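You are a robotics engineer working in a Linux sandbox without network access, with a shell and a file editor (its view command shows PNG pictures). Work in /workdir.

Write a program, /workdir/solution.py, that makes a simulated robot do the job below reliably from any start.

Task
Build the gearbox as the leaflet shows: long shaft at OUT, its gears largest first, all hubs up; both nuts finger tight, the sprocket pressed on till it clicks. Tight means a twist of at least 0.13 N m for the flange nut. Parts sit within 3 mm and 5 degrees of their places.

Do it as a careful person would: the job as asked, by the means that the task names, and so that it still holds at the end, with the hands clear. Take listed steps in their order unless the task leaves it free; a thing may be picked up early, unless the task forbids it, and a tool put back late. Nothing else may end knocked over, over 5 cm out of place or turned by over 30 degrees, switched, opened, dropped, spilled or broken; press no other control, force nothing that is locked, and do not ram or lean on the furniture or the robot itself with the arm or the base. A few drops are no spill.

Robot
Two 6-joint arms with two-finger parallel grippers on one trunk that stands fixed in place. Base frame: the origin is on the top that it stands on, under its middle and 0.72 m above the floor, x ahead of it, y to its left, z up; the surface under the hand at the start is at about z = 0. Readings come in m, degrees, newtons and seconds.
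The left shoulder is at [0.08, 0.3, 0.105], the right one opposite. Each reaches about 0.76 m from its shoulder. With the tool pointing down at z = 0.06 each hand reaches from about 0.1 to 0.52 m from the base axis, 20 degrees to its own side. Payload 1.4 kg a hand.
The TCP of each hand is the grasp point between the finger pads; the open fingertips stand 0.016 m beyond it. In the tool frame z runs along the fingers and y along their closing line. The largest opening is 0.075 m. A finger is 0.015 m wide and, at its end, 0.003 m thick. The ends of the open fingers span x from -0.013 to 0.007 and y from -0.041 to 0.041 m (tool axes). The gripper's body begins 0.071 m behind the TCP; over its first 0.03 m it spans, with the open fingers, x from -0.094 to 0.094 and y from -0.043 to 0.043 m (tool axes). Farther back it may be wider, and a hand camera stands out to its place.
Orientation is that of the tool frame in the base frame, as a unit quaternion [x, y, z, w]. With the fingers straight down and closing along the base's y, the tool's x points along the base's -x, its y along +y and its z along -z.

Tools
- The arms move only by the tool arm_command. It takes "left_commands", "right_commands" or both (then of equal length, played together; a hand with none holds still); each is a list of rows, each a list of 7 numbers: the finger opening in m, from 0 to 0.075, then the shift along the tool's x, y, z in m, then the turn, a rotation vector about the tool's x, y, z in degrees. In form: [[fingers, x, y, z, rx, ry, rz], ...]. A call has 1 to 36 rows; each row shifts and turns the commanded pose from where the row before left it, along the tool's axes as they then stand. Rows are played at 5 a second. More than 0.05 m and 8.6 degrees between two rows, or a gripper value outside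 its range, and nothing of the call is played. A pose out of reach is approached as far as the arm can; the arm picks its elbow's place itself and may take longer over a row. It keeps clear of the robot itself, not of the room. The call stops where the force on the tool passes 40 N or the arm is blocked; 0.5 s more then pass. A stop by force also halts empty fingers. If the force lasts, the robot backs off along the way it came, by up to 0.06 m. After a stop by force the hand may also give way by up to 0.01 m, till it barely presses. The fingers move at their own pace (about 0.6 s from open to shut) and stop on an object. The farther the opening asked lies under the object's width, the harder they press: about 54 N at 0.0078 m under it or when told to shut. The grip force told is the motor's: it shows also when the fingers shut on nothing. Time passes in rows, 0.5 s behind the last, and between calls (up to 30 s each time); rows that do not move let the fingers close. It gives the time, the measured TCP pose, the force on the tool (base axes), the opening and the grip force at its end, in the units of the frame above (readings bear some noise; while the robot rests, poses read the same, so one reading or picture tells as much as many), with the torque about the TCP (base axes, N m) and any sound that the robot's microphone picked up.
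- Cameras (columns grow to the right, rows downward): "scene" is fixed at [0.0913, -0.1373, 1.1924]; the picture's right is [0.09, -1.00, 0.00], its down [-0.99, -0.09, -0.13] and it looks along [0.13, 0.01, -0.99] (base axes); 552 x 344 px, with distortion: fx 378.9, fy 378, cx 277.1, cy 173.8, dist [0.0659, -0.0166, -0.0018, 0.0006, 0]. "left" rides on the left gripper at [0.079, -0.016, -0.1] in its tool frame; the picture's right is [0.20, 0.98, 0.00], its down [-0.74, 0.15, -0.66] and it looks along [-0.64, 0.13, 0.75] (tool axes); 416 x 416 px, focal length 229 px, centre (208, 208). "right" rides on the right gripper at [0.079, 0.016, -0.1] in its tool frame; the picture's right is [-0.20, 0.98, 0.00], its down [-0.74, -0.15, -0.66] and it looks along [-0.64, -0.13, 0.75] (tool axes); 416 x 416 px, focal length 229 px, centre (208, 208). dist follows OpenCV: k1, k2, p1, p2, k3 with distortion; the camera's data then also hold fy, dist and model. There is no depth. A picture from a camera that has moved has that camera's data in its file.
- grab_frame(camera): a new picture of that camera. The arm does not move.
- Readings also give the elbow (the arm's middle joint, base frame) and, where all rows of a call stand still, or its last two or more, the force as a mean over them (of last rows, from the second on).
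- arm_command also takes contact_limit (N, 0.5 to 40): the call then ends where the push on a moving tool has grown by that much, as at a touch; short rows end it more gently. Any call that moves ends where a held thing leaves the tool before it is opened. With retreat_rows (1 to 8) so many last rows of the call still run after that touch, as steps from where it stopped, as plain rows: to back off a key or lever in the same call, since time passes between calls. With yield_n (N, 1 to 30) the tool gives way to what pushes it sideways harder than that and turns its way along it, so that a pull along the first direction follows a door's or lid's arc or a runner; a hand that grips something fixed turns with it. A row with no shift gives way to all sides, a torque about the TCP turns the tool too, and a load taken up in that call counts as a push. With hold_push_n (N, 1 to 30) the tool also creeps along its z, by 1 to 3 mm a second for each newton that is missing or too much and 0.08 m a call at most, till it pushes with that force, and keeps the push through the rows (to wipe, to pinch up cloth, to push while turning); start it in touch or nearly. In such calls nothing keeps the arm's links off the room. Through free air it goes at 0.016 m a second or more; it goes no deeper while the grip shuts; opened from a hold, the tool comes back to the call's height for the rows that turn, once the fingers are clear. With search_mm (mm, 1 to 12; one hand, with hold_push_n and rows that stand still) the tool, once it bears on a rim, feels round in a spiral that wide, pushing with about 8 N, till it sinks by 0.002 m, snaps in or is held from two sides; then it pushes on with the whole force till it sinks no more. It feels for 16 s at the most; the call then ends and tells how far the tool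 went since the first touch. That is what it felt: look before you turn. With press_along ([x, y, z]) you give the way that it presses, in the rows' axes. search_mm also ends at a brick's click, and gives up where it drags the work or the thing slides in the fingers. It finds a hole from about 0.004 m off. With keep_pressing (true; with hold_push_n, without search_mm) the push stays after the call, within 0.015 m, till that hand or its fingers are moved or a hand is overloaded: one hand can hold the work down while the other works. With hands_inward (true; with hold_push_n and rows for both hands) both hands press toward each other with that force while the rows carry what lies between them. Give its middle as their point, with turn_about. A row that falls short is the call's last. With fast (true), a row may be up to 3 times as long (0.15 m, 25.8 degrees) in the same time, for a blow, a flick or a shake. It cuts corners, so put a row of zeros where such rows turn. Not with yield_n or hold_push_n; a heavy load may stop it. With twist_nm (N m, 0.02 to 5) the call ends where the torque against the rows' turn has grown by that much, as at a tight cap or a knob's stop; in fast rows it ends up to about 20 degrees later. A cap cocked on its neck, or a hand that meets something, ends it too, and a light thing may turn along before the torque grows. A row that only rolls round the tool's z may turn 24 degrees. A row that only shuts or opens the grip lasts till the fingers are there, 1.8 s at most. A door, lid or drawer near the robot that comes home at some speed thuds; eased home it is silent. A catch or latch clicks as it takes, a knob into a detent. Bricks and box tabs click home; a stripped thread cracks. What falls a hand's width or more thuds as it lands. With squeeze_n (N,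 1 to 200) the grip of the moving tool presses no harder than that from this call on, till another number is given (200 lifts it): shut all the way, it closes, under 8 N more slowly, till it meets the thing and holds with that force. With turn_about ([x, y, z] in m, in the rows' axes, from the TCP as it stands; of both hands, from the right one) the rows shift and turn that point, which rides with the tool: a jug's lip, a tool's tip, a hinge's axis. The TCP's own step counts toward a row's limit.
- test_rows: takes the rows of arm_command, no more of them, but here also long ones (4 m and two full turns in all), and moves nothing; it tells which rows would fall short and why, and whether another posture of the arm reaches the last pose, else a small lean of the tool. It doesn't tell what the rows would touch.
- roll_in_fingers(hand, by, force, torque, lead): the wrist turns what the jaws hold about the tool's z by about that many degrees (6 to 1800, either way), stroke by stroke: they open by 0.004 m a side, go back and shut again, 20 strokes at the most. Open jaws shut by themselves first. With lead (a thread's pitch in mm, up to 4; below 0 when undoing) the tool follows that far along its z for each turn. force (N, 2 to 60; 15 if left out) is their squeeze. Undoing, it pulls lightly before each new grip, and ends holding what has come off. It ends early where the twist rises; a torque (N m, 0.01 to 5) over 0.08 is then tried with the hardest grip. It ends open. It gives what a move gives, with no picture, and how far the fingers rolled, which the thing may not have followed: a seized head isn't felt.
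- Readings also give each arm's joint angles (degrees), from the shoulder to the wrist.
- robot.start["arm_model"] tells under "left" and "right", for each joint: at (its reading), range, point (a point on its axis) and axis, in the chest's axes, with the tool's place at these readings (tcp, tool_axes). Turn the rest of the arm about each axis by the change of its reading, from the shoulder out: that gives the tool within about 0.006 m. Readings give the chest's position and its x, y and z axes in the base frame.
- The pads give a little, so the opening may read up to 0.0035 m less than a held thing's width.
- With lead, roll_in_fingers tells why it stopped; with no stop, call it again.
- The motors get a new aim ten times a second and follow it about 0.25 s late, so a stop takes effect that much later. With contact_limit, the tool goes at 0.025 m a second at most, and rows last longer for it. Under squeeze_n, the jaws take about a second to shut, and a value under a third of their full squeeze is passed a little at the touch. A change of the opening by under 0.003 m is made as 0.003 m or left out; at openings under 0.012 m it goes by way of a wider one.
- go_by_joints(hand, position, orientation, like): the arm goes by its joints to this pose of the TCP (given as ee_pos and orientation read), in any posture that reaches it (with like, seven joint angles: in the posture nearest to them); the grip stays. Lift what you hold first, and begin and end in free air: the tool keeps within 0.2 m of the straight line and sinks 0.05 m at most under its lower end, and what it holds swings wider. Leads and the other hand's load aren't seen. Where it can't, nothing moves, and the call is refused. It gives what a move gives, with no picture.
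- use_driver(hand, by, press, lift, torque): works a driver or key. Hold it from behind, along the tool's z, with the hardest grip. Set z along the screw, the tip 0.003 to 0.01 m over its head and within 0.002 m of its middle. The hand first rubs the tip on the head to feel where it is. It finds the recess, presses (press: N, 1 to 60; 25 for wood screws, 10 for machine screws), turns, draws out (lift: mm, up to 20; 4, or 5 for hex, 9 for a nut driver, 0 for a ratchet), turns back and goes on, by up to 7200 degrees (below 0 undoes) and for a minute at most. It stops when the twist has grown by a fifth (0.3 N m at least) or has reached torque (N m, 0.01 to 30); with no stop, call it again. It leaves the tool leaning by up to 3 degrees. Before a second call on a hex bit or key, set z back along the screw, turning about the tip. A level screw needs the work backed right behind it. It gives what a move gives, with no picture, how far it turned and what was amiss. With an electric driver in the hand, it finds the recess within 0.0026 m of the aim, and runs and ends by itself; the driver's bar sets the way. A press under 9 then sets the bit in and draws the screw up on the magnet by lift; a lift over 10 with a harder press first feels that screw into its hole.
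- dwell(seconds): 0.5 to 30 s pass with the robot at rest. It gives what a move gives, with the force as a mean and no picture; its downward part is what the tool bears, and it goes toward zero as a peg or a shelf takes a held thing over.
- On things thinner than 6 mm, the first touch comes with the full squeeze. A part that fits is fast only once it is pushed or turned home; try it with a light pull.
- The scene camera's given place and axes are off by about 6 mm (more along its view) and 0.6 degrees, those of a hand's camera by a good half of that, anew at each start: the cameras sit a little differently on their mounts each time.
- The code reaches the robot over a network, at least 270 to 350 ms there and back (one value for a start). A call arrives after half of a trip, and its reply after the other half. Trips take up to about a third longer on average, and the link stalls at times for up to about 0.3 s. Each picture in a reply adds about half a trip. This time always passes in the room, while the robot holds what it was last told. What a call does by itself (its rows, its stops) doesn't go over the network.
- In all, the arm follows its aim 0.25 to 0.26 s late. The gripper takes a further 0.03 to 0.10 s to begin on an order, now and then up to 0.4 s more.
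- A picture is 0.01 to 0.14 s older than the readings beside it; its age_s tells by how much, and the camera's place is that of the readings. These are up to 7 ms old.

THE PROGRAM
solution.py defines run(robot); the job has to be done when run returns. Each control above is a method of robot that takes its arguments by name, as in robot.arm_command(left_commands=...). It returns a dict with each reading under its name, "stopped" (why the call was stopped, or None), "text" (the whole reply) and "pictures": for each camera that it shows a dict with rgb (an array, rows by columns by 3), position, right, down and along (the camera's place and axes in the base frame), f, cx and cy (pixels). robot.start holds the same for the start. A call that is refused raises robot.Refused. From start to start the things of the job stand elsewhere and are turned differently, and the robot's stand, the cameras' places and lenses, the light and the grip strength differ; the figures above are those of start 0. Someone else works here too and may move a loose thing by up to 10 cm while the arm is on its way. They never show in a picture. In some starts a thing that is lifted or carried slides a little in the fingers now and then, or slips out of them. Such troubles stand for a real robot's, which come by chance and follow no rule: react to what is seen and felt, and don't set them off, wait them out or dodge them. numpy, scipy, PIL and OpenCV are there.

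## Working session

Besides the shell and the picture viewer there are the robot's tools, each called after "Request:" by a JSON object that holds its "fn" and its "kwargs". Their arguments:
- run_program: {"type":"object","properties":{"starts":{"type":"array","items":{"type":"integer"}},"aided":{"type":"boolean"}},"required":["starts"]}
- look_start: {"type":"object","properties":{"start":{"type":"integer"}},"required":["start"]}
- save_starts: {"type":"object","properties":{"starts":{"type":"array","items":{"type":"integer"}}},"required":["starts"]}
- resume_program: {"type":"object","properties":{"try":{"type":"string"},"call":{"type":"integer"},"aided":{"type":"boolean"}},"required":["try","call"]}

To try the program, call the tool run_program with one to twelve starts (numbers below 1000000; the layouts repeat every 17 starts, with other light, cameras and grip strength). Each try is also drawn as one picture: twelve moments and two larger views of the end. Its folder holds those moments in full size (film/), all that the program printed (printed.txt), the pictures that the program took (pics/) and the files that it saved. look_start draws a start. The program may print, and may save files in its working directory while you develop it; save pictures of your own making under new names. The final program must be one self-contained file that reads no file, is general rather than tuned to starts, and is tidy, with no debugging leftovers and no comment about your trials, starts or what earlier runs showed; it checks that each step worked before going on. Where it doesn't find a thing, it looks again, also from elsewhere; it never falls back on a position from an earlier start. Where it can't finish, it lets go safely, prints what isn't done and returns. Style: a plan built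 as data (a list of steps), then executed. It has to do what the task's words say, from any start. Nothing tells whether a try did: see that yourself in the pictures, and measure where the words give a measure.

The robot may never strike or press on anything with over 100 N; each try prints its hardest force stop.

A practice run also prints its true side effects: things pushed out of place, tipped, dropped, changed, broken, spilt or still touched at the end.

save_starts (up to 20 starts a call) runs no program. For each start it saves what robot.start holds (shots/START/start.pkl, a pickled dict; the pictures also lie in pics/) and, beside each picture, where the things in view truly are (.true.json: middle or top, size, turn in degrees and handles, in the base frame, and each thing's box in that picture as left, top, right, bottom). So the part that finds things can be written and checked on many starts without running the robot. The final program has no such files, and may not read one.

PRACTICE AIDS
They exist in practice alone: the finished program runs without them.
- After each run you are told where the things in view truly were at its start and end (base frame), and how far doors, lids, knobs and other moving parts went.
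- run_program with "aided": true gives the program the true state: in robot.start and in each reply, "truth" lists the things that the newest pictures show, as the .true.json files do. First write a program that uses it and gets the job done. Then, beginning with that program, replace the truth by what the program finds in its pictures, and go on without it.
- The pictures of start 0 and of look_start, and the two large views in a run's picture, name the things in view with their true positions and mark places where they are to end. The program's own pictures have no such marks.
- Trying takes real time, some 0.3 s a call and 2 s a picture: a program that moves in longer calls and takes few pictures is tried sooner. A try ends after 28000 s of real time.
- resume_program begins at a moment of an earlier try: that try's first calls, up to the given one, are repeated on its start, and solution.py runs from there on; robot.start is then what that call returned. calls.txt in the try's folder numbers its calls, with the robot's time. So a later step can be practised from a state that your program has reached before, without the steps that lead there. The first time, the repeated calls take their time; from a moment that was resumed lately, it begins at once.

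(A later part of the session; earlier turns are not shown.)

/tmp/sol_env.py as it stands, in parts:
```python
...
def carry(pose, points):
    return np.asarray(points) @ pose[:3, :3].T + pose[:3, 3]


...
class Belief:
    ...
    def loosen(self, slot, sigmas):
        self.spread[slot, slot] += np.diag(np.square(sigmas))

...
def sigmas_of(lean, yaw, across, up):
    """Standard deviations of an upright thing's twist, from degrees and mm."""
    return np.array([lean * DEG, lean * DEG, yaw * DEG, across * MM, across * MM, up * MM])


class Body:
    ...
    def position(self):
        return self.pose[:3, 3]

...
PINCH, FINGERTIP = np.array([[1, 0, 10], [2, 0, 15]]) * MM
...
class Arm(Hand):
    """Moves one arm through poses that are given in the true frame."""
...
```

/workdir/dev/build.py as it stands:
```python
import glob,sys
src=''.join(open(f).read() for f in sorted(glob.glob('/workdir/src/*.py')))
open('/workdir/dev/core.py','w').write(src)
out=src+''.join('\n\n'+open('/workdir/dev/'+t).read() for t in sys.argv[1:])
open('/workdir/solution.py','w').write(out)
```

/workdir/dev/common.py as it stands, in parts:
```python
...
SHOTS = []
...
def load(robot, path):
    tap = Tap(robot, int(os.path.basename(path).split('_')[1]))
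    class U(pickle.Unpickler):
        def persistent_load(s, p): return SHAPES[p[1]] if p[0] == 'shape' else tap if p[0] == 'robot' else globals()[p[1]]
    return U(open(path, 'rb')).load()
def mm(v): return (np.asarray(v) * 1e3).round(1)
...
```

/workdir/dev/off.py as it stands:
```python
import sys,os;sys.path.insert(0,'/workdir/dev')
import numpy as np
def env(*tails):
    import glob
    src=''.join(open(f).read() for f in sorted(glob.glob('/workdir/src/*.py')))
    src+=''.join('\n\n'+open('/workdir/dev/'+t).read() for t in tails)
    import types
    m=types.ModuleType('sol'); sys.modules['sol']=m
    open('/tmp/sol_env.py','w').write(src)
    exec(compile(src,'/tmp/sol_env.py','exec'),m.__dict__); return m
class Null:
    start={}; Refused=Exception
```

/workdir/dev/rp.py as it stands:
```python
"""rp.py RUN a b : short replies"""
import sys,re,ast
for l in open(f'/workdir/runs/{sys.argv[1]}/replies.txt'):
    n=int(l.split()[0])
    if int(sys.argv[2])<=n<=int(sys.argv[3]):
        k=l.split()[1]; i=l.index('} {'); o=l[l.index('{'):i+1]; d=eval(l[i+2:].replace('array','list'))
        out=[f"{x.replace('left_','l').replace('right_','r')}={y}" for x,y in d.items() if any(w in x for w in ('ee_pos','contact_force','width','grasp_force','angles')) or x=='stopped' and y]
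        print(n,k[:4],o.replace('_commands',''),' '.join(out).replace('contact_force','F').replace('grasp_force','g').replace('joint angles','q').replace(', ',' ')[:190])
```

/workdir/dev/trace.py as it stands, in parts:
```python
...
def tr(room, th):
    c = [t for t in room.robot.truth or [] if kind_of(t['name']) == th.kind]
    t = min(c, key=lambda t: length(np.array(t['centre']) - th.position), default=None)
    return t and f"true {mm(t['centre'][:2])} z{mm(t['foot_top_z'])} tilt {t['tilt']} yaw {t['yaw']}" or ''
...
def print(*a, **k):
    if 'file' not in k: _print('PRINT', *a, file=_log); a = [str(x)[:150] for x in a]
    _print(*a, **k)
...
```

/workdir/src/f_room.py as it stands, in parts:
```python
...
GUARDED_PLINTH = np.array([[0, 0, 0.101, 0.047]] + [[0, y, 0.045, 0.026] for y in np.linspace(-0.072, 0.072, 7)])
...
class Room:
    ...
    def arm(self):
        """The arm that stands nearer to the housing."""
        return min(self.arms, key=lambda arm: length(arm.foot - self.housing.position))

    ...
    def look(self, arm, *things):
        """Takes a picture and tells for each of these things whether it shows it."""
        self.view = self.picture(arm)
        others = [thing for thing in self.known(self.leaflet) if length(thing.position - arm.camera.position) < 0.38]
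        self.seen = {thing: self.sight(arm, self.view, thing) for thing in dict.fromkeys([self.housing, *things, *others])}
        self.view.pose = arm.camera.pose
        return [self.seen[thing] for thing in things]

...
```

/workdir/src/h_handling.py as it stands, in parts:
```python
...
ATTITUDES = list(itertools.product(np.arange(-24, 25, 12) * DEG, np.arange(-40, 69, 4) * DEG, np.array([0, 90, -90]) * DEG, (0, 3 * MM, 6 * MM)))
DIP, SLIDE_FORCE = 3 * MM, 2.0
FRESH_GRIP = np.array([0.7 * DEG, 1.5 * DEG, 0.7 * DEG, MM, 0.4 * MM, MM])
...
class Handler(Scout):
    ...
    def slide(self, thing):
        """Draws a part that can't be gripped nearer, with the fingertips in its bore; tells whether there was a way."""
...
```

```bash
cd /workdir/dev; cat > x18.py <<'E'
def run(robot):
    job=load(robot,'/workdir/runs/025_start43/state_97_1.pkl'); job.idle={a:GUARDED_PLINTH+[*a.foot,0] for a in job.arms}
    thing=max((t for t in job.things if t.kind=='bearing'),key=lambda t:t.position[0]); arm=job.arms[0]
    _f=Arm.follow
    def follow(s,poses,step=.045,rest=1):
        if len(poses)>12 and step==.01:
            def show(tag):
                job.look(arm,thing); print(tag,mm(carry(arm.pose,FINGERTIP)),mm(thing.position),tr(job,thing),arm.force)
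            show('down')
            for k in range(0,len(poses),5):
                _f(s,poses[k:k+5],step,0); job.belief.loosen(thing.slot,sigmas_of(0,0,10,0)); show(k)
        else: _f(s,poses,step,rest)
    Arm.follow=follow
    try: print(job.slide(thing))
    except Trouble as e: print(e)
    pickle.dump(SHOTS,open('shots.pkl','wb'))
E
sed -i 's/DIP, SLIDE_FORCE = 3 \* MM, 2.0/DIP, SLIDE_FORCE = 3 * MM, 4.5/' ../src/h_handling.py; cd ..; python dev/build.py common.py trace.py x18.py
```

```text
(no output)
```

Request:
{"fn": "resume_program", "kwargs": {"try": "025_start43", "call": 97, "aided": true}}

```text
start 43: the program ran to its end; ended at 328 s after 26 calls; force stops 0; side effects: none; picture: runs/031_start43/film.png
truly, at the start (base frame, m): ball bearing middle [0.823, 0.235, 0.006], turned -177.0 degrees; short input shaft middle [0.635, 0.197, 0.059], turned -135.0 degrees; ball bearing middle [0.69, 0.345, 0.006], turned -44.0 degrees; long output shaft middle [0.595, 0.157, 0.07], turned -135.0 degrees; small red-hubbed gear middle [0.375, 0.416, 0.01], turned 178.0 degrees; large red-hubbed gear middle [0.105, 0.148, 0.01], turned 61.0 degrees; small yellow-hubbed gear middle [0.464, 0.335, 0.01], turned -87.0 degrees; large yellow-hubbed gear middle [0.211, 0.175, 0.01], turned -48.0 degrees; large blue-hubbed gear middle [0.467, 0.485, 0.01], turned 86.0 degrees; small blue-hubbed gear middle [0.265, -0.14, 0.01], turned 86.0 degrees; large green-hubbed gear middle [0.517, 0.248, 0.01], turned 164.0 degrees; bearing bridge middle [0.278, 0.296, 0.006], turned -82.0 degrees; drive sprocket middle [0.194, -0.229, 0.008], turned 167.0 degrees; leaflet middle [0.503, -0.148, 0.133], turned -132.0 degrees
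truly, at the end (base frame, m): ball bearing middle [0.678, 0.29, 0.006], turned -173.0 degrees; short input shaft middle [0.635, 0.197, 0.059], turned -135.0 degrees; ball bearing middle [0.375, 0.099, 0.022], turned -49.0 degrees; small red-hubbed gear middle [0.375, 0.416, 0.01], turned 178.0 degrees; large red-hubbed gear middle [0.105, 0.148, 0.01], turned 61.0 degrees; small yellow-hubbed gear middle [0.464, 0.335, 0.01], turned -87.0 degrees; large yellow-hubbed gear middle [0.211, 0.175, 0.01], turned -48.0 degrees; large blue-hubbed gear middle [0.467, 0.485, 0.01], turned 86.0 degrees; small blue-hubbed gear middle [0.265, -0.14, 0.01], turned 86.0 degrees; large green-hubbed gear middle [0.517, 0.248, 0.01], turned 164.0 degrees; small green-hubbed gear middle [0.317, -0.049, 0.01], turned 35.0 degrees; bearing bridge middle [0.278, 0.296, 0.006], turned -82.0 degrees; drive sprocket middle [0.194, -0.229, 0.008], turned 167.0 degrees; leaflet middle [0.503, -0.148, 0.133], turned -132.0 degrees
down [821.  256.8   9.8] [818.4 260.5  -0.1] true [820. 234.] z[ 0. 11.] tilt 0 yaw -178.0 [-28.5   1.    8.1]
0 [780.  263.9 -54.6] [818.4 260.5  -0.1] true [815. 237.] z[ 0. 11.] tilt 0 yaw -178.0 [7.9 0.  0.7]
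5 [775.  274.6  12.5] [778.  269.6  -0.1] true [784. 248.] z[ 0. 11.] tilt 0 yaw -177.0 [ 5.2 -1.   4.1]
10 [748.5 288.   13.4] [753.  281.2  -0.1] true [758. 263.] z[ 0. 11.] tilt 0 yaw -175.0 [ 4.3 -0.4  4.6]
15 [721.3 294.9  13.5] [726.3 287.7  -0.2] true [731. 269.] z[ 0. 11.] tilt 0 yaw -175.0 [3.7 0.  3.6]
20 [694.7 304.2  14. ] [700.8 295.9  -0.2] true [704. 279.] z[ 0. 11.] tilt 0 yaw -174.0 [ 3.9 -0.6  3.9]
25 [671.2 312.9  15.4] [680.2 301.1  -0.2] true [681. 288.] z[ 0. 11.] tilt 0 yaw -174.0 [-0.6  0.  -0.4]
30 [664.6 309.5  57.2] [670.8 303.1   0. ] true [678. 290.] z[ 0. 11.] tilt 0 yaw -173.0 [-1.2 -0.3 -1.3]
True
```

```bash
cd /workdir/dev; python rp.py 031_start43 104 112 | cut -c1-220; cat ../src/d_belief.py
```

```text
104 arm_ {'left': 3} lee_pos=[0.8096 0.2455 0.0543] lF=[1.0 -0.1 0.8] lwidth=0.0 lg=37.3 lq=[1.3 74.9 0.0 36.2 2.9 63.3 -106.4]
105 arm_ {'left': 3} lee_pos=[0.8086 0.2455 0.0471] lF=[-1.4 0.3 0.5] lwidth=0.0 lg=37.5 lq=[1.4 75.2 0.0 36.9 2.4 63.3 -106.4]
106 grab {'camera': 'left'} 
107 arm_ {'left': 20} lee_pos=[0.8116 0.2439 0.035] lF=[-28.5 1.0 8.1] lwidth=0.0 lg=37.4 lq=[1.4 80.8 0.0 26.0 10.6 63.1 -107.5]
108 grab {'camera': 'left'} 
109 arm_ {'left': 5} lee_pos=[0.778 0.2504 -0.012] lF=[7.9 0.0 0.7] lwidth=0.0 lg=37.2 lq=[0.9 72.1 0.0 48.3 4.3 62.8 -106.9]
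110 grab {'camera': 'left'} 
111 arm_ {'left': 5} lee_pos=[0.7653 0.261 0.0354] lF=[5.2 -1.0 4.1] lwidth=0.0 lg=37.0 lq=[0.1 61.5 0.0 64.4 -8.3 63.0 -106.6]
112 grab {'camera': 'left'} 


# -------------------------------------------------------------------- belief

class Belief:
    """The Kalman filter. Its members keep their own estimates and get a slot in the covariance."""

    SIZE = 216

    def __init__(self):
        self.spread = np.zeros((self.SIZE, self.SIZE))
        self.members = []

    def enrol(self, member, sigmas):
        first = self.members[-1].slot.stop if self.members else 0
        member.slot = slice(first, first + len(sigmas))
        self.members.append(member)
        self.reset(member, sigmas)

    def reset(self, member, sigmas):
        self.fade(member.slot, 0.0)
        self.loosen(member.slot, sigmas)

    def fade(self, slot, kept):
        self.spread[slot] *= np.reshape(kept, (-1, 1))
        self.spread[:, slot] *= kept

    def loosen(self, slot, sigmas):
        self.spread[slot, slot] += np.diag(np.square(sigmas))

    def update(self, slope, noise, information, target):
        """Takes in a measurement of slope @ state + noise, given in information form."""
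        shared = self.spread @ slope.T
        gain = shared @ np.linalg.inv(np.eye(len(slope)) + information @ (slope @ shared + noise))
        change = gain @ target
        self.spread -= gain @ information @ shared.T
        self.spread = (self.spread + self.spread.T) / 2
        for member in self.members:
            member.correct(change[member.slot])


def sigmas_of(lean, yaw, across, up):
    """Standard deviations of an upright thing's twist, from degrees and mm."""
    return np.array([lean * DEG, lean * DEG, yaw * DEG, across * MM, across * MM, up * MM])


class Body:
    """Something with an uncertain pose in its parent's frame; with no parent, in the base frame."""

    def __init__(self, belief, local, sigmas, parent=None):
        self.belief, self.local, self.parent = belief, local, parent
        belief.enrol(self, sigmas)

    @property
    def pose(self):
        return self.parent.pose @ self.local if self.parent else self.local

    @property
    def position(self):
        return self.pose[:3, 3]

    def correct(self, change):
        self.local = twisted(self.local, change)

    def slope(self):
        """The derivative of its twist in the base frame by the filter's state."""
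        if not self.parent:
            return np.eye(6, Belief.SIZE, self.slot.start)
        outer = self.parent.pose
        slope = lever(outer[:3, :3] @ self.local[:3, 3]) @ self.parent.slope()
        slope[:, self.slot] = both_parts(outer[:3, :3])
        return slope

    def slope_against(self, other):
        return self.slope() - lever(self.position - other.pose[:3, 3]) @ other.slope()

    def doubt_against(self, other):
        """The standard deviation of its level position as seen from the other."""
        slope = self.slope_against(other)[3:5]
        return np.sqrt(np.linalg.eigvalsh(slope @ self.belief.spread @ slope.T)[-1])

    def put(self, parent, local, sigmas):
        self.parent, self.local = parent, local
        self.belief.reset(self, sigmas)


class Thing(Body):
    def __init__(self, belief, kind):
        super().__init__(belief, np.eye(4), np.zeros(6))
        self.kind, self.shape = kind, SHAPES[kind]
        self.known = self.dropped = self.fallen = False

    def put(self, parent, local, sigmas):
        super().put(parent, local, sigmas)
        self.known = True

    @property
    def leaning(self):
        return lean_of(self.pose) > 20 * DEG

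    def solids(self):
        """Its cylinders in the base frame."""
        if self.leaning:
            points = carry(self.pose, self.shape.rims)
            return np.c_[points[:, :2], np.full(len(points), 3 * MM), points[:, 2] - 3 * MM, points[:, 2] + 3 * MM]
        solids = np.reshape(self.shape.solids, (-1, 5)) * MM
        middles = carry(self.pose, np.c_[solids[:, :2], solids[:, 3:].mean(1)])
        halves = (solids[:, 4] - solids[:, 3]) / 2
        return np.c_[middles[:, :2], solids[:, 2], middles[:, 2] - halves, middles[:, 2] + halves]


class Hand:
    """Where a tool truly is. Each joint errs by an offset, a give under load, a scale and a drift."""

    OFFSET = np.array([2.5, 2.5, 2.5, 2.5, 2.5, 2.5]) * DEG
    GIVE = np.array([0.0, 0.15, 0.3, 0.5, 0.5, 0.0]) * DEG
    SCALE = np.array([0.6, 0.6, 0.6, 0.6, 0.6, 0.6]) * DEG
    DRIFT = np.array([0.2, 0.15, 0.15, 0.25, 0.25, 0.25]) * DEG

    def __init__(self, belief, start, side):
        self.belief, self.side, self.linkage = belief, side, Linkage(start, side)
        self.errors = np.zeros((4, 6))
        belief.enrol(self, np.r_[self.OFFSET, self.GIVE, self.SCALE, self.DRIFT])
        self.home = self.joints = self.linkage.from_reading(start[side + "_joint angles"])
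        self.width = start[side + "_width"]
        picture = start["pictures"][side]
        sign = 1 if side == "left" else -1
        axes = np.array([[0.2029 * sign, 0.9792, 0], [-0.7382, 0.1530 * sign, -0.6570], [-0.6434, 0.1333 * sign, 0.7539]]).T
        self.mount = frame(Rotation.from_matrix(axes).as_matrix(), np.array([78.9, -16.45 * sign, -100.1]) * MM)
        self.camera = Body(belief, self.mount, np.repeat([0.25 * DEG, 3 * MM], 3), self)
        self.read(View(picture).told @ inverse(self.mount))

    def factors(self, joints):
        loads = self.linkage.loads(*self.linkage.forward(joints)[1:])
        return np.array([np.ones(6), loads, joints - self.home, np.ones(6)])

    def read(self, told):
        """Takes in the tool's pose as the motors tell it."""
        joints = self.linkage.solve(told)
        kept = np.exp(-abs(joints - self.joints) / (20 * DEG) - length(joints - self.joints) / (120 * DEG))
        drift = slice(self.slot.stop - 6, self.slot.stop)
        self.belief.fade(drift, kept)
        self.belief.loosen(drift, self.DRIFT * np.sqrt(1 - kept ** 2))
        self.errors[3] *= kept
        self.told, self.joints, self.now = told, joints, self.factors(joints)
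        self.correct(np.zeros(24))

    def correct(self, change):
        self.errors += change.reshape(4, 6)
        self.pose, spots, hinges = self.linkage.forward(self.joints + (self.errors * self.now).sum(0))
        self.by_joints = np.hstack([hinges, np.cross(hinges, spots[6] - spots[:6])]).T

    def slope(self):
        slope = np.zeros((6, Belief.SIZE))
        slope[:, self.slot] = np.tile(self.by_joints, 4) * self.now.ravel()
        return slope

    def joints_for(self, pose):
        """What the joints read when the tool truly has this pose."""
        joints = self.linkage.solve(pose)
        return joints - (self.errors * self.factors(joints - self.errors[0])).sum(0)
```

```bash
cd /workdir/dev; sed -n '/^109 /p;/^110 /p' ../runs/031_start43/replies.txt | cut -c1-700; python sh.py 3 208 0.9 031_start43:4:7:n 031_start43:5:7:n 031_start43:6:7:n; ls ../runs/031_start43/pics | head -30
```

```text
109 arm_command {'left_commands': 5} {'stopped': None, 't': 309.3, 'left_ee_pos': [0.778, 0.2504, -0.012], 'left_orientation': [0.76, 0.419, 0.236, 0.438], 'left_contact_force': [7.9, 0.0, 0.7], 'left_torque': [0.0, 0.03, -0.04], 'left_width': 0.0, 'left_grasp_force': 37.2, 'left_joint angles': [0.9, 72.1, 0.0, 48.3, 4.3, 62.8, -106.9], "left joints allow a turn about the tool's z of": [10.0, -50.0]}
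110 grab_frame {'camera': 'left'} {'stopped': None, 'taken': ''}
127_left.json
127_left.png
132_left.json
132_left.png
134_left.json
134_left.png
137_left.json
137_left.png
139_left.json
139_left.png
141_left.json
141_left.png
144_left.json
144_left.png
146_left.json
146_left.png
148_left.json
148_left.png
150_left.json
150_left.png
152_left.json
152_left.png
154_left.json
154_left.png
155_left.json
155_left.pngTraceback (most recent call last):
  File "/workdir/dev/sh.py", line 37, in <module>
    run,i,*k=a.split(':'); s=shots(run)[int(i)-1]
                             ~~~~~^^^^^
  File "/workdir/dev/sh.py", line 11, in shots
    assert len(fs)==len(S),(len(fs),len(S))
           ^^^^^^^^^^^^^^^
AssertionError: (13, 12)
```

View /workdir/v/b.png

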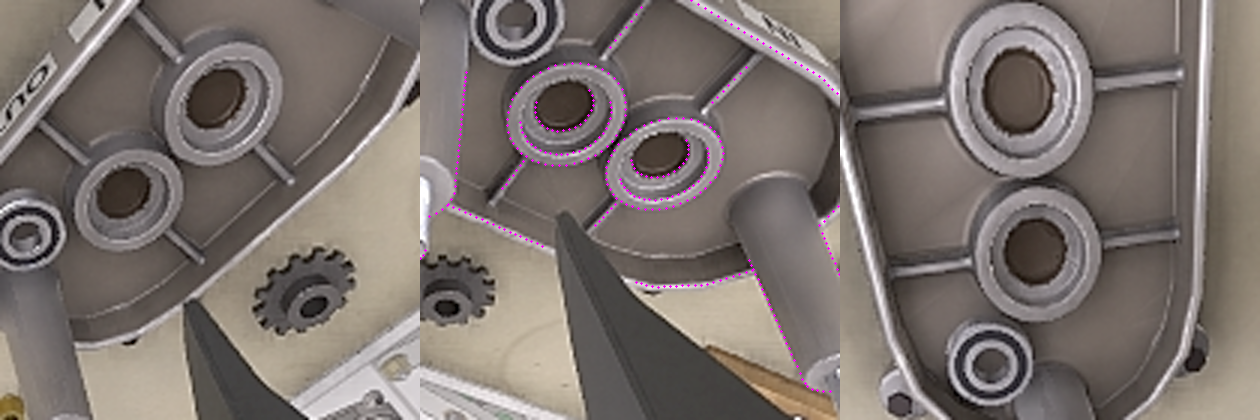

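```bash
cd /workdir; python - <<'E'
import cv2,numpy as np
cv2.imwrite('v/b.png',np.hstack([cv2.imread(f'runs/031_start43/pics/{n}_left.png') for n in (139,141,144)]))
E
```

```text
(no output)
```

View /workdir/v/b.png

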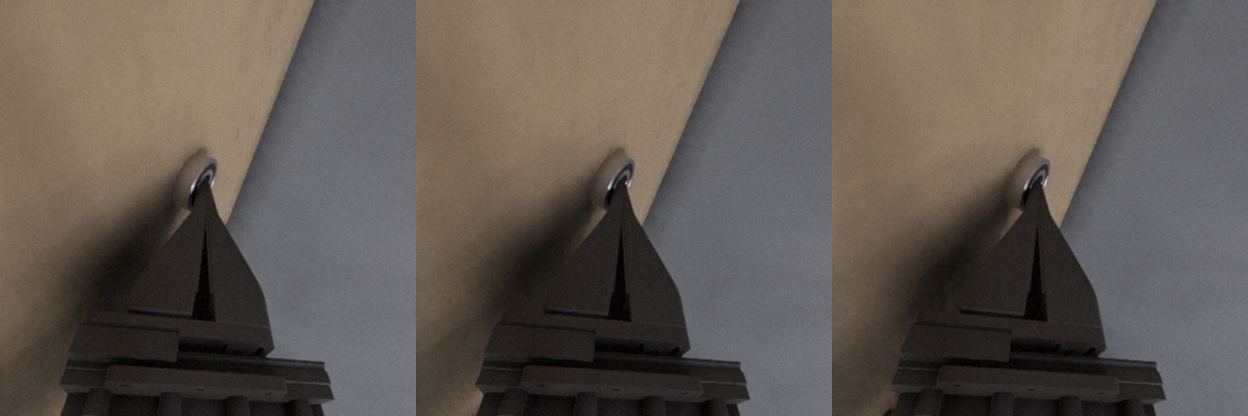

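```bash
cd /workdir; python dev/build.py common.py trace.py; cat src/i_assembly.py src/j_plan.py
```

```text
# ------------------------------------------------------------------ assembly

IN, OUT = SEAT_Y, -SEAT_Y
SHAFT_FOOT, GEAR_FOOT, SPROCKET_FOOT, NUT_FOOT = 14, 31, 123.5, 121.5
SLIDE = sigmas_of(1.5, 1.5, 0.7, 1.0)
NUT_SWING = GRIPS["nut"].width + 12 * MM
THREAD_START, PITCH, STROKE, FINGER_TIGHT = 130, 1.5, 60 * DEG, 0.25


def tip_pose(point, yaw, tilt):
    """The tool's pose with the tips of the shut fingers on a point."""
    axes = tool_axes(yaw, tilt)
    return frame(axes, point + (TIP_BEYOND * np.cos(tilt) + TIP_HALF * np.sin(tilt)) * Z - axes @ PINCH)


class Builder(Rescuer):
    """Fits the parts, with the arm that stands nearer to the housing."""

    grasp = None

    def place(self, y, z):
        return carry(self.housing.pose, np.array([0, y, z]) * MM)

    def height(self, thing):
        return (thing.position[2] - self.housing.position[2]) / MM

    def frontal(self, y, z, rise=0.02, sunk=0.0):
        """A berth between the posts, which the tool reaches from the front."""
        return Berth(self.place(y, z), rise, self.ahead + np.arange(-45, 46, 7.5) * DEG, CLOSE_FIT, sunk)

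    # ----- moves that the steps share

    def take(self, part, berth):
        self.grasp = self.fetch(part, self.arm, berth)

    def held(self, y, z, turned=0.0):
        """The tool's pose that has the held part's foot at this place of the housing."""
        return self.holding(self.arm, self.place(y, z), self.grasp.yaw + turned)

    def over(self, y, z):
        return lambda rise: self.held(y, z + rise / MM)

    def over_shaft(self, shaft):
        return lambda rise: self.holding(self.arm, carry(shaft.pose, (shaft.shape.tall + 1.5 * MM) * Z) + rise * Z, self.grasp.yaw)

    def shaft_at(self, y):
        return self.named("long shaft" if y == OUT else "short shaft")

    def check_hold(self, *others):
        """Looks how the part now sits in the fingers."""
        part = self.arm.held
        for doubt in (1, 3):
            self.belief.loosen(part.slot, doubt * GRIPS[part.kind].doubt(SLIDE))
            if self.look(self.arm, part, *others)[0]:
                return
        raise Trouble(f"the {part.kind} is not in the fingers as it was taken")

    def line_up(self, held_at, *others):
        """Brings the held part just over its hole or pin; held_at(rise) is the tool's pose that high over it."""
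        for _ in range(3):
            self.arm.settle(held_at(5 * MM), 0.8 * MM, 3)
            if not self.look(self.arm, self.arm.held, *others)[0]:
                self.check_hold(*others)
            if length((self.arm.held.position - (held_at(0) @ self.arm.held.local)[:3, 3])[:2]) < 0.7 * MM:
                break

    def approach(self, held_at, *others, over=0.018):
        arm = self.arm
        self.travel(arm, arm.lifted(held_at(0), held_at(over)[2, 3]))
        self.check_hold(*others)
        self.line_up(held_at, *others)

    def push(self, poses, step=2 * MM):
        """Aims through these poses, which the soft arm follows as far as it can; gives the held part's height."""
        self.arm.follow(poses, step, 2)
        return self.height(self.arm.held)

    def enter(self, held_at, *others, depth=2.5 * MM):
        """Starts the held part that deep into its hole or onto its pin, feeling round if it lands on the rim."""
        def entered(poses, step):
            self.push(poses, step)
            return self.arm.held.position[2] < (held_at(-depth) @ self.arm.held.local)[2, 3]

        for _ in range(3):
            low = held_at(-depth - 5.5 * MM)
            spirals = ([shifted(low, radius * MM * level(1.05 * turns)) for turns, radius in enumerate(np.linspace(*radii, 19))]
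                       for radii in ((1, 4.5), (4.5, 7.5)))
            if entered([held_at(-depth - 4.5 * MM)], 2 * MM) or any(entered(spiral + [low], 0.01) for spiral in spirals):
                return
            self.arm.follow([held_at(9 * MM)])
            self.check_hold(*others)
            self.line_up(held_at, *others)
        raise Trouble(f"the {self.arm.held.kind} does not go in")

    def release(self, y, z, sigmas, rise=0.03):
        """Eases off, opens and draws back."""
        arm = self.arm
        arm.follow([shifted(arm.pose, -MM * Z)])
        own = heading(arm.held.pose[:3, 0]) - self.ahead
        self.let_go(arm, self.housing, upright(np.array([0, y, z]) * MM, own), sigmas)
        arm.follow([arm.lifted(arm.pose, arm.pose[2, 3] + rise * share) for share in (0.5, 1)], 0.015)

    def lies_home(self, part, y, z, sigmas, within):
        """Looks whether the part lies level at its place, from a second side if need be."""
        home = upright(np.array([0, y, z]) * MM, heading(part.local[:3, 0]))
        for stop in (None, (0.07, 0), (0.04, 30), (0.04, -30)):
            if stop is None or self.stand_before(self.arm, *stop):
                part.put(self.housing, home, sigmas)
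                if self.look(self.arm, part)[0] and self.height(part) > z - 6:
                    break
        else:
            part.known = False
            raise Trouble(f"the {part.kind} is not at its place")
        if self.height(part) > z + within or lean_of(part.local) > 3.5 * DEG:
            return False
        part.put(self.housing, upright(home[:3, 3], heading(part.local[:3, 0])), sigmas_of(0.5, 2, 0.3, 0.3))
        return True

    def reach_in(self, pose):
        """Goes to a pose in the gearbox: straight from nearby, else from above."""
        if length((self.arm.pose - pose)[:2, 3]) > 0.035:
            self.travel(self.arm, self.arm.lifted(pose, pose[2, 3] + 0.02))
        self.arm.settle(pose, 1.2 * MM, 4)

    def grip_again(self, part, y):
        self.arm.opening = GRIPS[part.kind].width + CLOSE_FIT
        self.reach_in(grasp_pose(part.kind, self.place(y, self.height(part)), self.grasp.yaw, self.grasp.tilt))
        self.close_on(self.arm, part)

    def press(self, point, depth):
        """Presses on a point with the tips of the shut fingers."""
        arm, pose = self.arm, tip_pose(point, self.grasp.yaw, self.grasp.tilt)
        arm.opening = 0.0
        self.reach_in(shifted(pose, 0.008 * Z))
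        arm.follow([shifted(pose, -depth * Z)], 3 * MM, 2)
        arm.follow([arm.lifted(pose, pose[2, 3] + rise) for rise in (0.012, 0.03)], 0.015)
        arm.set_opening(0.045)

    # ----- the steps: each part is first fitted, then checked and brought fully home

    def fit_bearing(self, bearing, y, z):
        self.take(bearing, self.frontal(y, 21, sunk=0.008))
        self.approach(self.over(y, SEAT_TOP))
        self.enter(self.over(y, SEAT_TOP), depth=1.5 * MM)
        self.push([self.held(y, SEAT_TOP - 11)])
        self.release(y, z, sigmas_of(5, 0, 0.4, 2))

    def level_bearing(self, bearing, y, z):
        for _ in range(6):
            if self.lies_home(bearing, y, z, sigmas_of(5, 0, 0.4, 2), 1.7):
                return
            self.press(self.place(y, z + BEARING_TALL + 2) + 13.5 * MM * level(heading(-bearing.pose[:3, 2])), 10 * MM)
        raise Trouble("the bearing does not lie flat in its seat")

    def fit_shaft(self, shaft, y, z):
        self.take(shaft, self.frontal(y, z))
        self.arm.follow([shifted(self.arm.pose, max(0.028 - shaft.position[2], 0) * Z)], 4 * MM)
        self.approach(self.over(y, SEAT_FLOOR + BEARING_TALL))
        self.enter(self.over(y, SEAT_FLOOR + BEARING_TALL))
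        for sway in (0, 1, 2):
            home = self.held(y, z - 5.5)
            rocking = [twisted(home, np.r_[sway * DEG * level(angle), 0, 0, 0]) for angle in range(7 * bool(sway))]
            if self.push(rocking + [home]) < z + 3:
                return self.release(y, z, sigmas_of(0.5, 0, 0.3, 0.3), 0.07)
        raise Trouble(f"the {shaft.kind} does not go down into its bearing")

    def check_shaft(self, shaft, y, z):
        for _ in range(3):
            if self.lies_home(shaft, y, z, sigmas_of(1, 0, 0.4, 2), 2.5):
                return
            self.press(carry(shaft.pose, shaft.shape.tall * Z), 12 * MM)
        raise Trouble(f"the {shaft.kind} does not stand fully down in its bearing")

    def gear_berth(self, y, z):
        """The gear at IN comes first and may slide down the last bit; its partner at OUT is led into mesh."""
        low = z + 6 if y == OUT else max(z + 6, 72)
        return self.frontal(y, low, self.shaft_at(y).shape.tall + (SHAFT_FOOT + 8 - low) * MM)

    def fit_gear(self, gear, y, z):
        shaft = self.shaft_at(y)
        self.take(gear, self.gear_berth(y, z))
        self.belief.loosen(shaft.slot, sigmas_of(0.3, 0, 0, 0))
        self.approach(self.over_shaft(shaft), shaft, over=0.03)
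        self.enter(self.over_shaft(shaft), shaft)
        self.lower_gear(gear, y, z)

    def lower_gear(self, gear, y, z):
        """Pushes the gear down and lets go; where tooth meets tooth, lifts it and turns it by part of a tooth."""
        hull, solids = hull_balls(self.arm.side, GRIPS[gear.kind].width + CLOSE_FIT), self.solids(gear)
        low, tooth, last = self.gear_berth(y, z).foot[2] / MM, 2 * np.pi / gear.shape.teeth, 0
        while low > z + 7 and self.clearance(self.arm, self.held(y, low - 6), hull, solids) > 2 * MM:
            low -= 2
        self.arm.follow([self.held(y, low + 10)], 0.01, 0)
        for turned in np.array([0, 1 / 3, -1 / 3, 1 / 6, -1 / 6]) * tooth:
            lifting = [self.held(y, low + 9, last), self.held(y, low + 9, turned)] if turned else []
            if self.push(lifting + [self.held(y, low - 6, turned)], 4 * MM) < low + 0.5:
                break
            last = turned
        self.release(y, z, sigmas_of(2, 0, 0.6, 4))

    def mesh_gear(self, gear, y, z):
        for _ in range(3):
            if self.lies_home(gear, y, z, sigmas_of(2, 0, 0.6, 4), 3.5):
                return
            self.grip_again(gear, y)
            self.lower_gear(gear, y, z)
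        raise Trouble(f"the {gear.kind} does not come down to its place")

    def fit_bridge(self, bridge, y, z):
        arm, mouth = self.arm, SHAFT_FOOT + self.shaft_at(OUT).shape.tall / MM + 1.5
        self.take(bridge, Berth(self.place(y, z), 0.012, self.ahead + np.array([-90, 90]) * DEG, CLOSE_FIT, tilts=(0, 32 * DEG)))
        half_turns = round((heading(bridge.pose[:3, 0]) - yaw_of(arm.pose) + self.grasp.yaw - self.ahead) / np.pi)

        def held_at(rise):
            """Lengthwise over the studs, rolled about its length as far as the wrist needs up there."""
            along = level(self.ahead + np.pi / 2)
            goal = upright(self.place(y, mouth) + rise * Z, self.ahead + np.pi * half_turns)
            poses = [twisted(goal, np.r_[-along * roll, 0, 0, 0]) @ inverse(bridge.local) for roll in np.arange(0, 20, 0.5) * DEG]
            return next((pose for pose in poses if arm.slack(pose) > 1.5 * DEG), poses[-1])

        self.approach(held_at, over=0.016)
        self.enter(held_at)
        for sway in (0, 1, 2):
            home = held_at((z - mouth - 5) * MM)
            rocking = [shifted(home, sway * MM * level(angle)) for angle in range(7 * bool(sway))]
            if self.push([held_at(-depth * MM) for depth in (12, 18, 24) if not sway] + rocking + [home], 3 * MM) < z + 2:
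                break
        self.release(y, z, sigmas_of(1, 0.5, 0.6, 3), 0.02)

    def level_bridge(self, bridge, y, z):
        for _ in range(4):
            if self.lies_home(bridge, y, z, sigmas_of(1, 0.5, 0.6, 3), 2.5):
                return
            high = max((carry(bridge.pose, [0, end * 0.057, bridge.shape.tall]) for end in (1, -1)), key=lambda point: point[2])
            self.press(high, 12 * MM)
        raise Trouble("the bridge does not lie on the posts")

    def fit_nut(self, nut, y, z):
        """Sets the nut on its stud and gives it a first turn."""
        outward = heading(self.place(y, z) - self.arm.foot)
        self.take(nut, Berth(self.place(y, z + 4), 0.02, np.array([outward]), CLOSE_FIT, tilts=(12 * DEG, 28 * DEG)))
        self.approach(self.over(y, STUD_TOP))
        self.enter(self.over(y, STUD_TOP), depth=5 * MM)
        self.push([self.held(y, THREAD_START - 3, -turned) for turned in np.linspace(0, STROKE, 9)], 0.04)
        self.check_hold()
        if self.height(nut) > THREAD_START + 1.5:
            raise Trouble("the nut does not go onto its thread")
        own = heading(nut.pose[:3, 0]) - self.ahead
        self.let_go(self.arm, self.housing, upright(np.array([0, y, THREAD_START - 0.5]) * MM, own), sigmas_of(1, 3, 0.5, 1), NUT_SWING)

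    def stroke(self, nut, y, height):
        """Swings back, grips and turns; tells whether it had the nut, how far it turned and whether the twist ended it."""
        arm, middle = self.arm, self.grasp.yaw

        def arc(first, last, sink):
            yaws = np.linspace(first, last, 2 + int(abs(last - first) / (8 * DEG)))[1:]
            return [grasp_pose("nut", self.place(y, height - sink), yaw, self.grasp.tilt) for yaw in yaws]

        first = middle + STROKE + wrap(heading(nut.pose[:3, 0]) + np.pi / 2 - middle + 15 * DEG, 60 * DEG) - 15 * DEG
        rows = arm.rows(arc(middle + wrap(yaw_of(arm.pose) - middle), first, 0), 0.04) + arm.still()
        arm.opening = 0.0
        arm.play(rows + arm.still())
        gripped, before = abs(arm.width - GRIPS["nut"].width + MM) < 2 * MM, yaw_of(arm.pose)
        stop = arm.play(arm.rows(arc(first, middle - STROKE, 1), 0.04) + arm.still(), twist_nm=FINGER_TIGHT)
        turned = wrap(before - yaw_of(arm.pose))
        arm.opening = NUT_SWING
        arm.play(arm.still())
        height = max(height - PITCH * turned / (2 * np.pi), NUT_FOOT - 1)
        nut.put(self.housing, upright(np.array([0, y, height]) * MM, before - turned + np.pi / 2 - self.ahead),
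                sigmas_of(1, 4 if gripped else 30, 0.5, 1))
        return gripped, turned, bool(stop)

    def tighten_nut(self, nut, y, z):
        """Turns the nut on, stroke by stroke, until two strokes running end early at the twist of finger tight."""
        arm, tight, missed = self.arm, 0, 0
        if length((arm.pose - nut.pose)[:2, 3]) > 0.02 or arm.pose[2, 3] > nut.position[2] + 0.035:
            arm.opening = NUT_SWING
            self.reach_in(grasp_pose("nut", nut.position, self.grasp.yaw, self.grasp.tilt))
        for count in range(45):
            gripped, turned, stopped = self.stroke(nut, y, self.height(nut))
            if stopped or not gripped or count % 4 == 0:
                missed = 0 if self.look(arm, nut)[0] or gripped else missed + 1
            if missed == 2:
                nut.known = False
                raise Trouble("the nut is not on its stud")
            tight = tight + 1 if stopped and gripped and self.height(nut) < z + 2 and (not tight or turned < 30 * DEG) else 0
            if tight == 2:
                return arm.follow([arm.lifted(arm.pose, arm.pose[2, 3] + 0.03)], 0.015)
        raise Trouble("the nut does not come tight")

    def fit_sprocket(self, sprocket, y, z):
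        shaft, outward = self.shaft_at(y), heading(self.place(y, z) - self.arm.foot)
        self.take(sprocket, Berth(self.place(y, z), 0.03, outward + np.arange(-30, 31, 15) * DEG, CLOSE_FIT))
        self.approach(self.over_shaft(shaft))
        self.arm.heard.clear()
        self.enter(self.over_shaft(shaft), depth=5 * MM)
        self.press_sprocket(y, z)

    def press_sprocket(self, y, z):
        """Presses the held sprocket straight down, ever harder, until it clicks; then lets go."""
        arm = self.arm
        self.push([self.held(y, z - 4)], 3 * MM)
        seated = self.held(y, self.height(arm.held))
        for force in range(8, 46, 4):
            if arm.heard or arm.force[2] > 36 or arm.play(arm.rows([arm.linkage.pushing(seated, -force * Z)], 3 * MM) + arm.still(2)):
                break
        arm.follow([seated], 6 * MM)
        self.release(y, z, sigmas_of(1, 3, 0.5, 2))

    def click_sprocket(self, sprocket, y, z):
        for _ in range(3):
            if self.lies_home(sprocket, y, z, sigmas_of(1, 3, 0.5, 2), 4) and self.arm.heard:
                return
            self.grip_again(sprocket, y)
            self.press_sprocket(y, z)
        raise Trouble("the sprocket does not click")


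# ---------------------------------------------------------------------- plan

@dataclass(frozen=True)
class Step:
    """A part, the place of its foot in the housing (mm), how it is fitted, and how that is checked and finished."""
    kind: str
    y: float
    z: float
    fit: Callable
    finish: Callable

    def __str__(self):
        return self.kind + {0: "", 1: " on the IN side", -1: " on the OUT side"}[np.sign(self.y)]


GEAR_PAIRS = [("small red gear", "large red gear"), ("small yellow gear", "large yellow gear"),
              ("large blue gear", "small blue gear"), ("large green gear", "small green gear")]
PLAN = [
    Step("bearing", OUT, SEAT_FLOOR, Builder.fit_bearing, Builder.level_bearing),
    Step("bearing", IN, SEAT_FLOOR, Builder.fit_bearing, Builder.level_bearing),
    Step("short shaft", IN, SHAFT_FOOT, Builder.fit_shaft, Builder.check_shaft),
    Step("long shaft", OUT, SHAFT_FOOT, Builder.fit_shaft, Builder.check_shaft),
    *(Step(kind, y, GEAR_FOOT + tier * GEAR_TALL, Builder.fit_gear, Builder.mesh_gear)
      for tier, pair in enumerate(GEAR_PAIRS) for kind, y in zip(pair, (IN, OUT))),
    Step("bridge", 0, POST_TOP, Builder.fit_bridge, Builder.level_bridge),
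    Step("nut", POST_Y, NUT_FOOT, Builder.fit_nut, Builder.tighten_nut),
    Step("nut", -POST_Y, NUT_FOOT, Builder.fit_nut, Builder.tighten_nut),
    Step("sprocket", OUT, SPROCKET_FOOT, Builder.fit_sprocket, Builder.click_sprocket),
]


class Job(Builder):
    """Goes through the plan, and tries a step again where it fails."""

    ATTEMPTS = 8

    def __init__(self, robot):
        super().__init__(robot)
        self.fitted = []

    def choose(self, kind):
        """The part of a kind that is under way, has gone astray, or else is nearest."""
        def rank(part):
            astray = part.fallen or not part.known and part.position.any()
            return not part.parent, not astray, not part.known, length(part.position - self.arm.foot)

        return min((part for part in self.parts if part.kind == kind and part not in self.fitted), key=rank)

    def recover(self, part, step):
        """Finds a lost part and stands a fallen one up, unless it has fallen into its place."""
        searches = 0
        for _ in range(12):
            off = length((part.position - self.place(step.y, 0))[:2])
            if part.fallen and not part.leaning and off < (3.5 if part.known else 8) * MM:
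                part.put(self.housing, inverse(self.housing.pose) @ part.pose, sigmas_of(2, 10, 1, 4))
                part.fallen = False
            elif not part.known and searches < 2:
                self.search(part, part.position if part.position.any() else None)
                searches = 0 if part.known else searches + 1
            elif not part.known:
                raise Lost(f"found no {part.kind}")
            elif part.fallen:
                self.set_aside(self.pick_fallen(part))
            else:
                return
        raise Trouble(f"the {part.kind} does not stay upright")

    def draw_back(self):
        """Notes a part that has left the fingers, and lifts the hands clear."""
        for arm in self.arms:
            arm.play(arm.still(2))
            part = arm.held
            if part and arm.width < EMPTY:
                part.put(None, part.pose, ON_TABLE)
                arm.held, part.known, part.dropped, part.fallen = None, False, True, True
            if not arm.held:
                arm.set_opening(max(arm.opening, min(arm.width + CLOSE_FIT, OPEN)))
            arm.play(arm.rows((self.column(arm, arm.eased(), 0.17) or [])[1:], 0.015))

    def carry_out(self, step):
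        for attempt in range(self.ATTEMPTS):
            try:
                if attempt:
                    self.draw_back()
                for arm in self.arms:
                    self.set_aside(arm)
                part = self.choose(step.kind)
                self.recover(part, step)
                if part.parent is not self.housing:
                    step.fit(self, part, step.y, step.z)
                step.finish(self, part, step.y, step.z)
                return self.fitted.append(part)
            except Trouble as trouble:
                print(f"{step}: {trouble}")
        raise Lost(f"gave up on the {step}")

    def clear_away(self):
        """Puts down what is still held and takes the hands away from the work."""
        self.draw_back()
        for arm in self.rests:
            try:
                self.set_aside(arm)
                self.park(arm)
            except Trouble as trouble:
                print(trouble)


def run(robot):
    job = Job(robot)
    try:
        job.survey()
        for step in PLAN:
            job.carry_out(step)
    except (Trouble, Lost, robot.Refused) as trouble:
        print(trouble)
    job.clear_away()
    left = PLAN[len(job.fitted):]
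    print("Not done: " + ", ".join(map(str, left)) if left else "The gearbox is built.")
```

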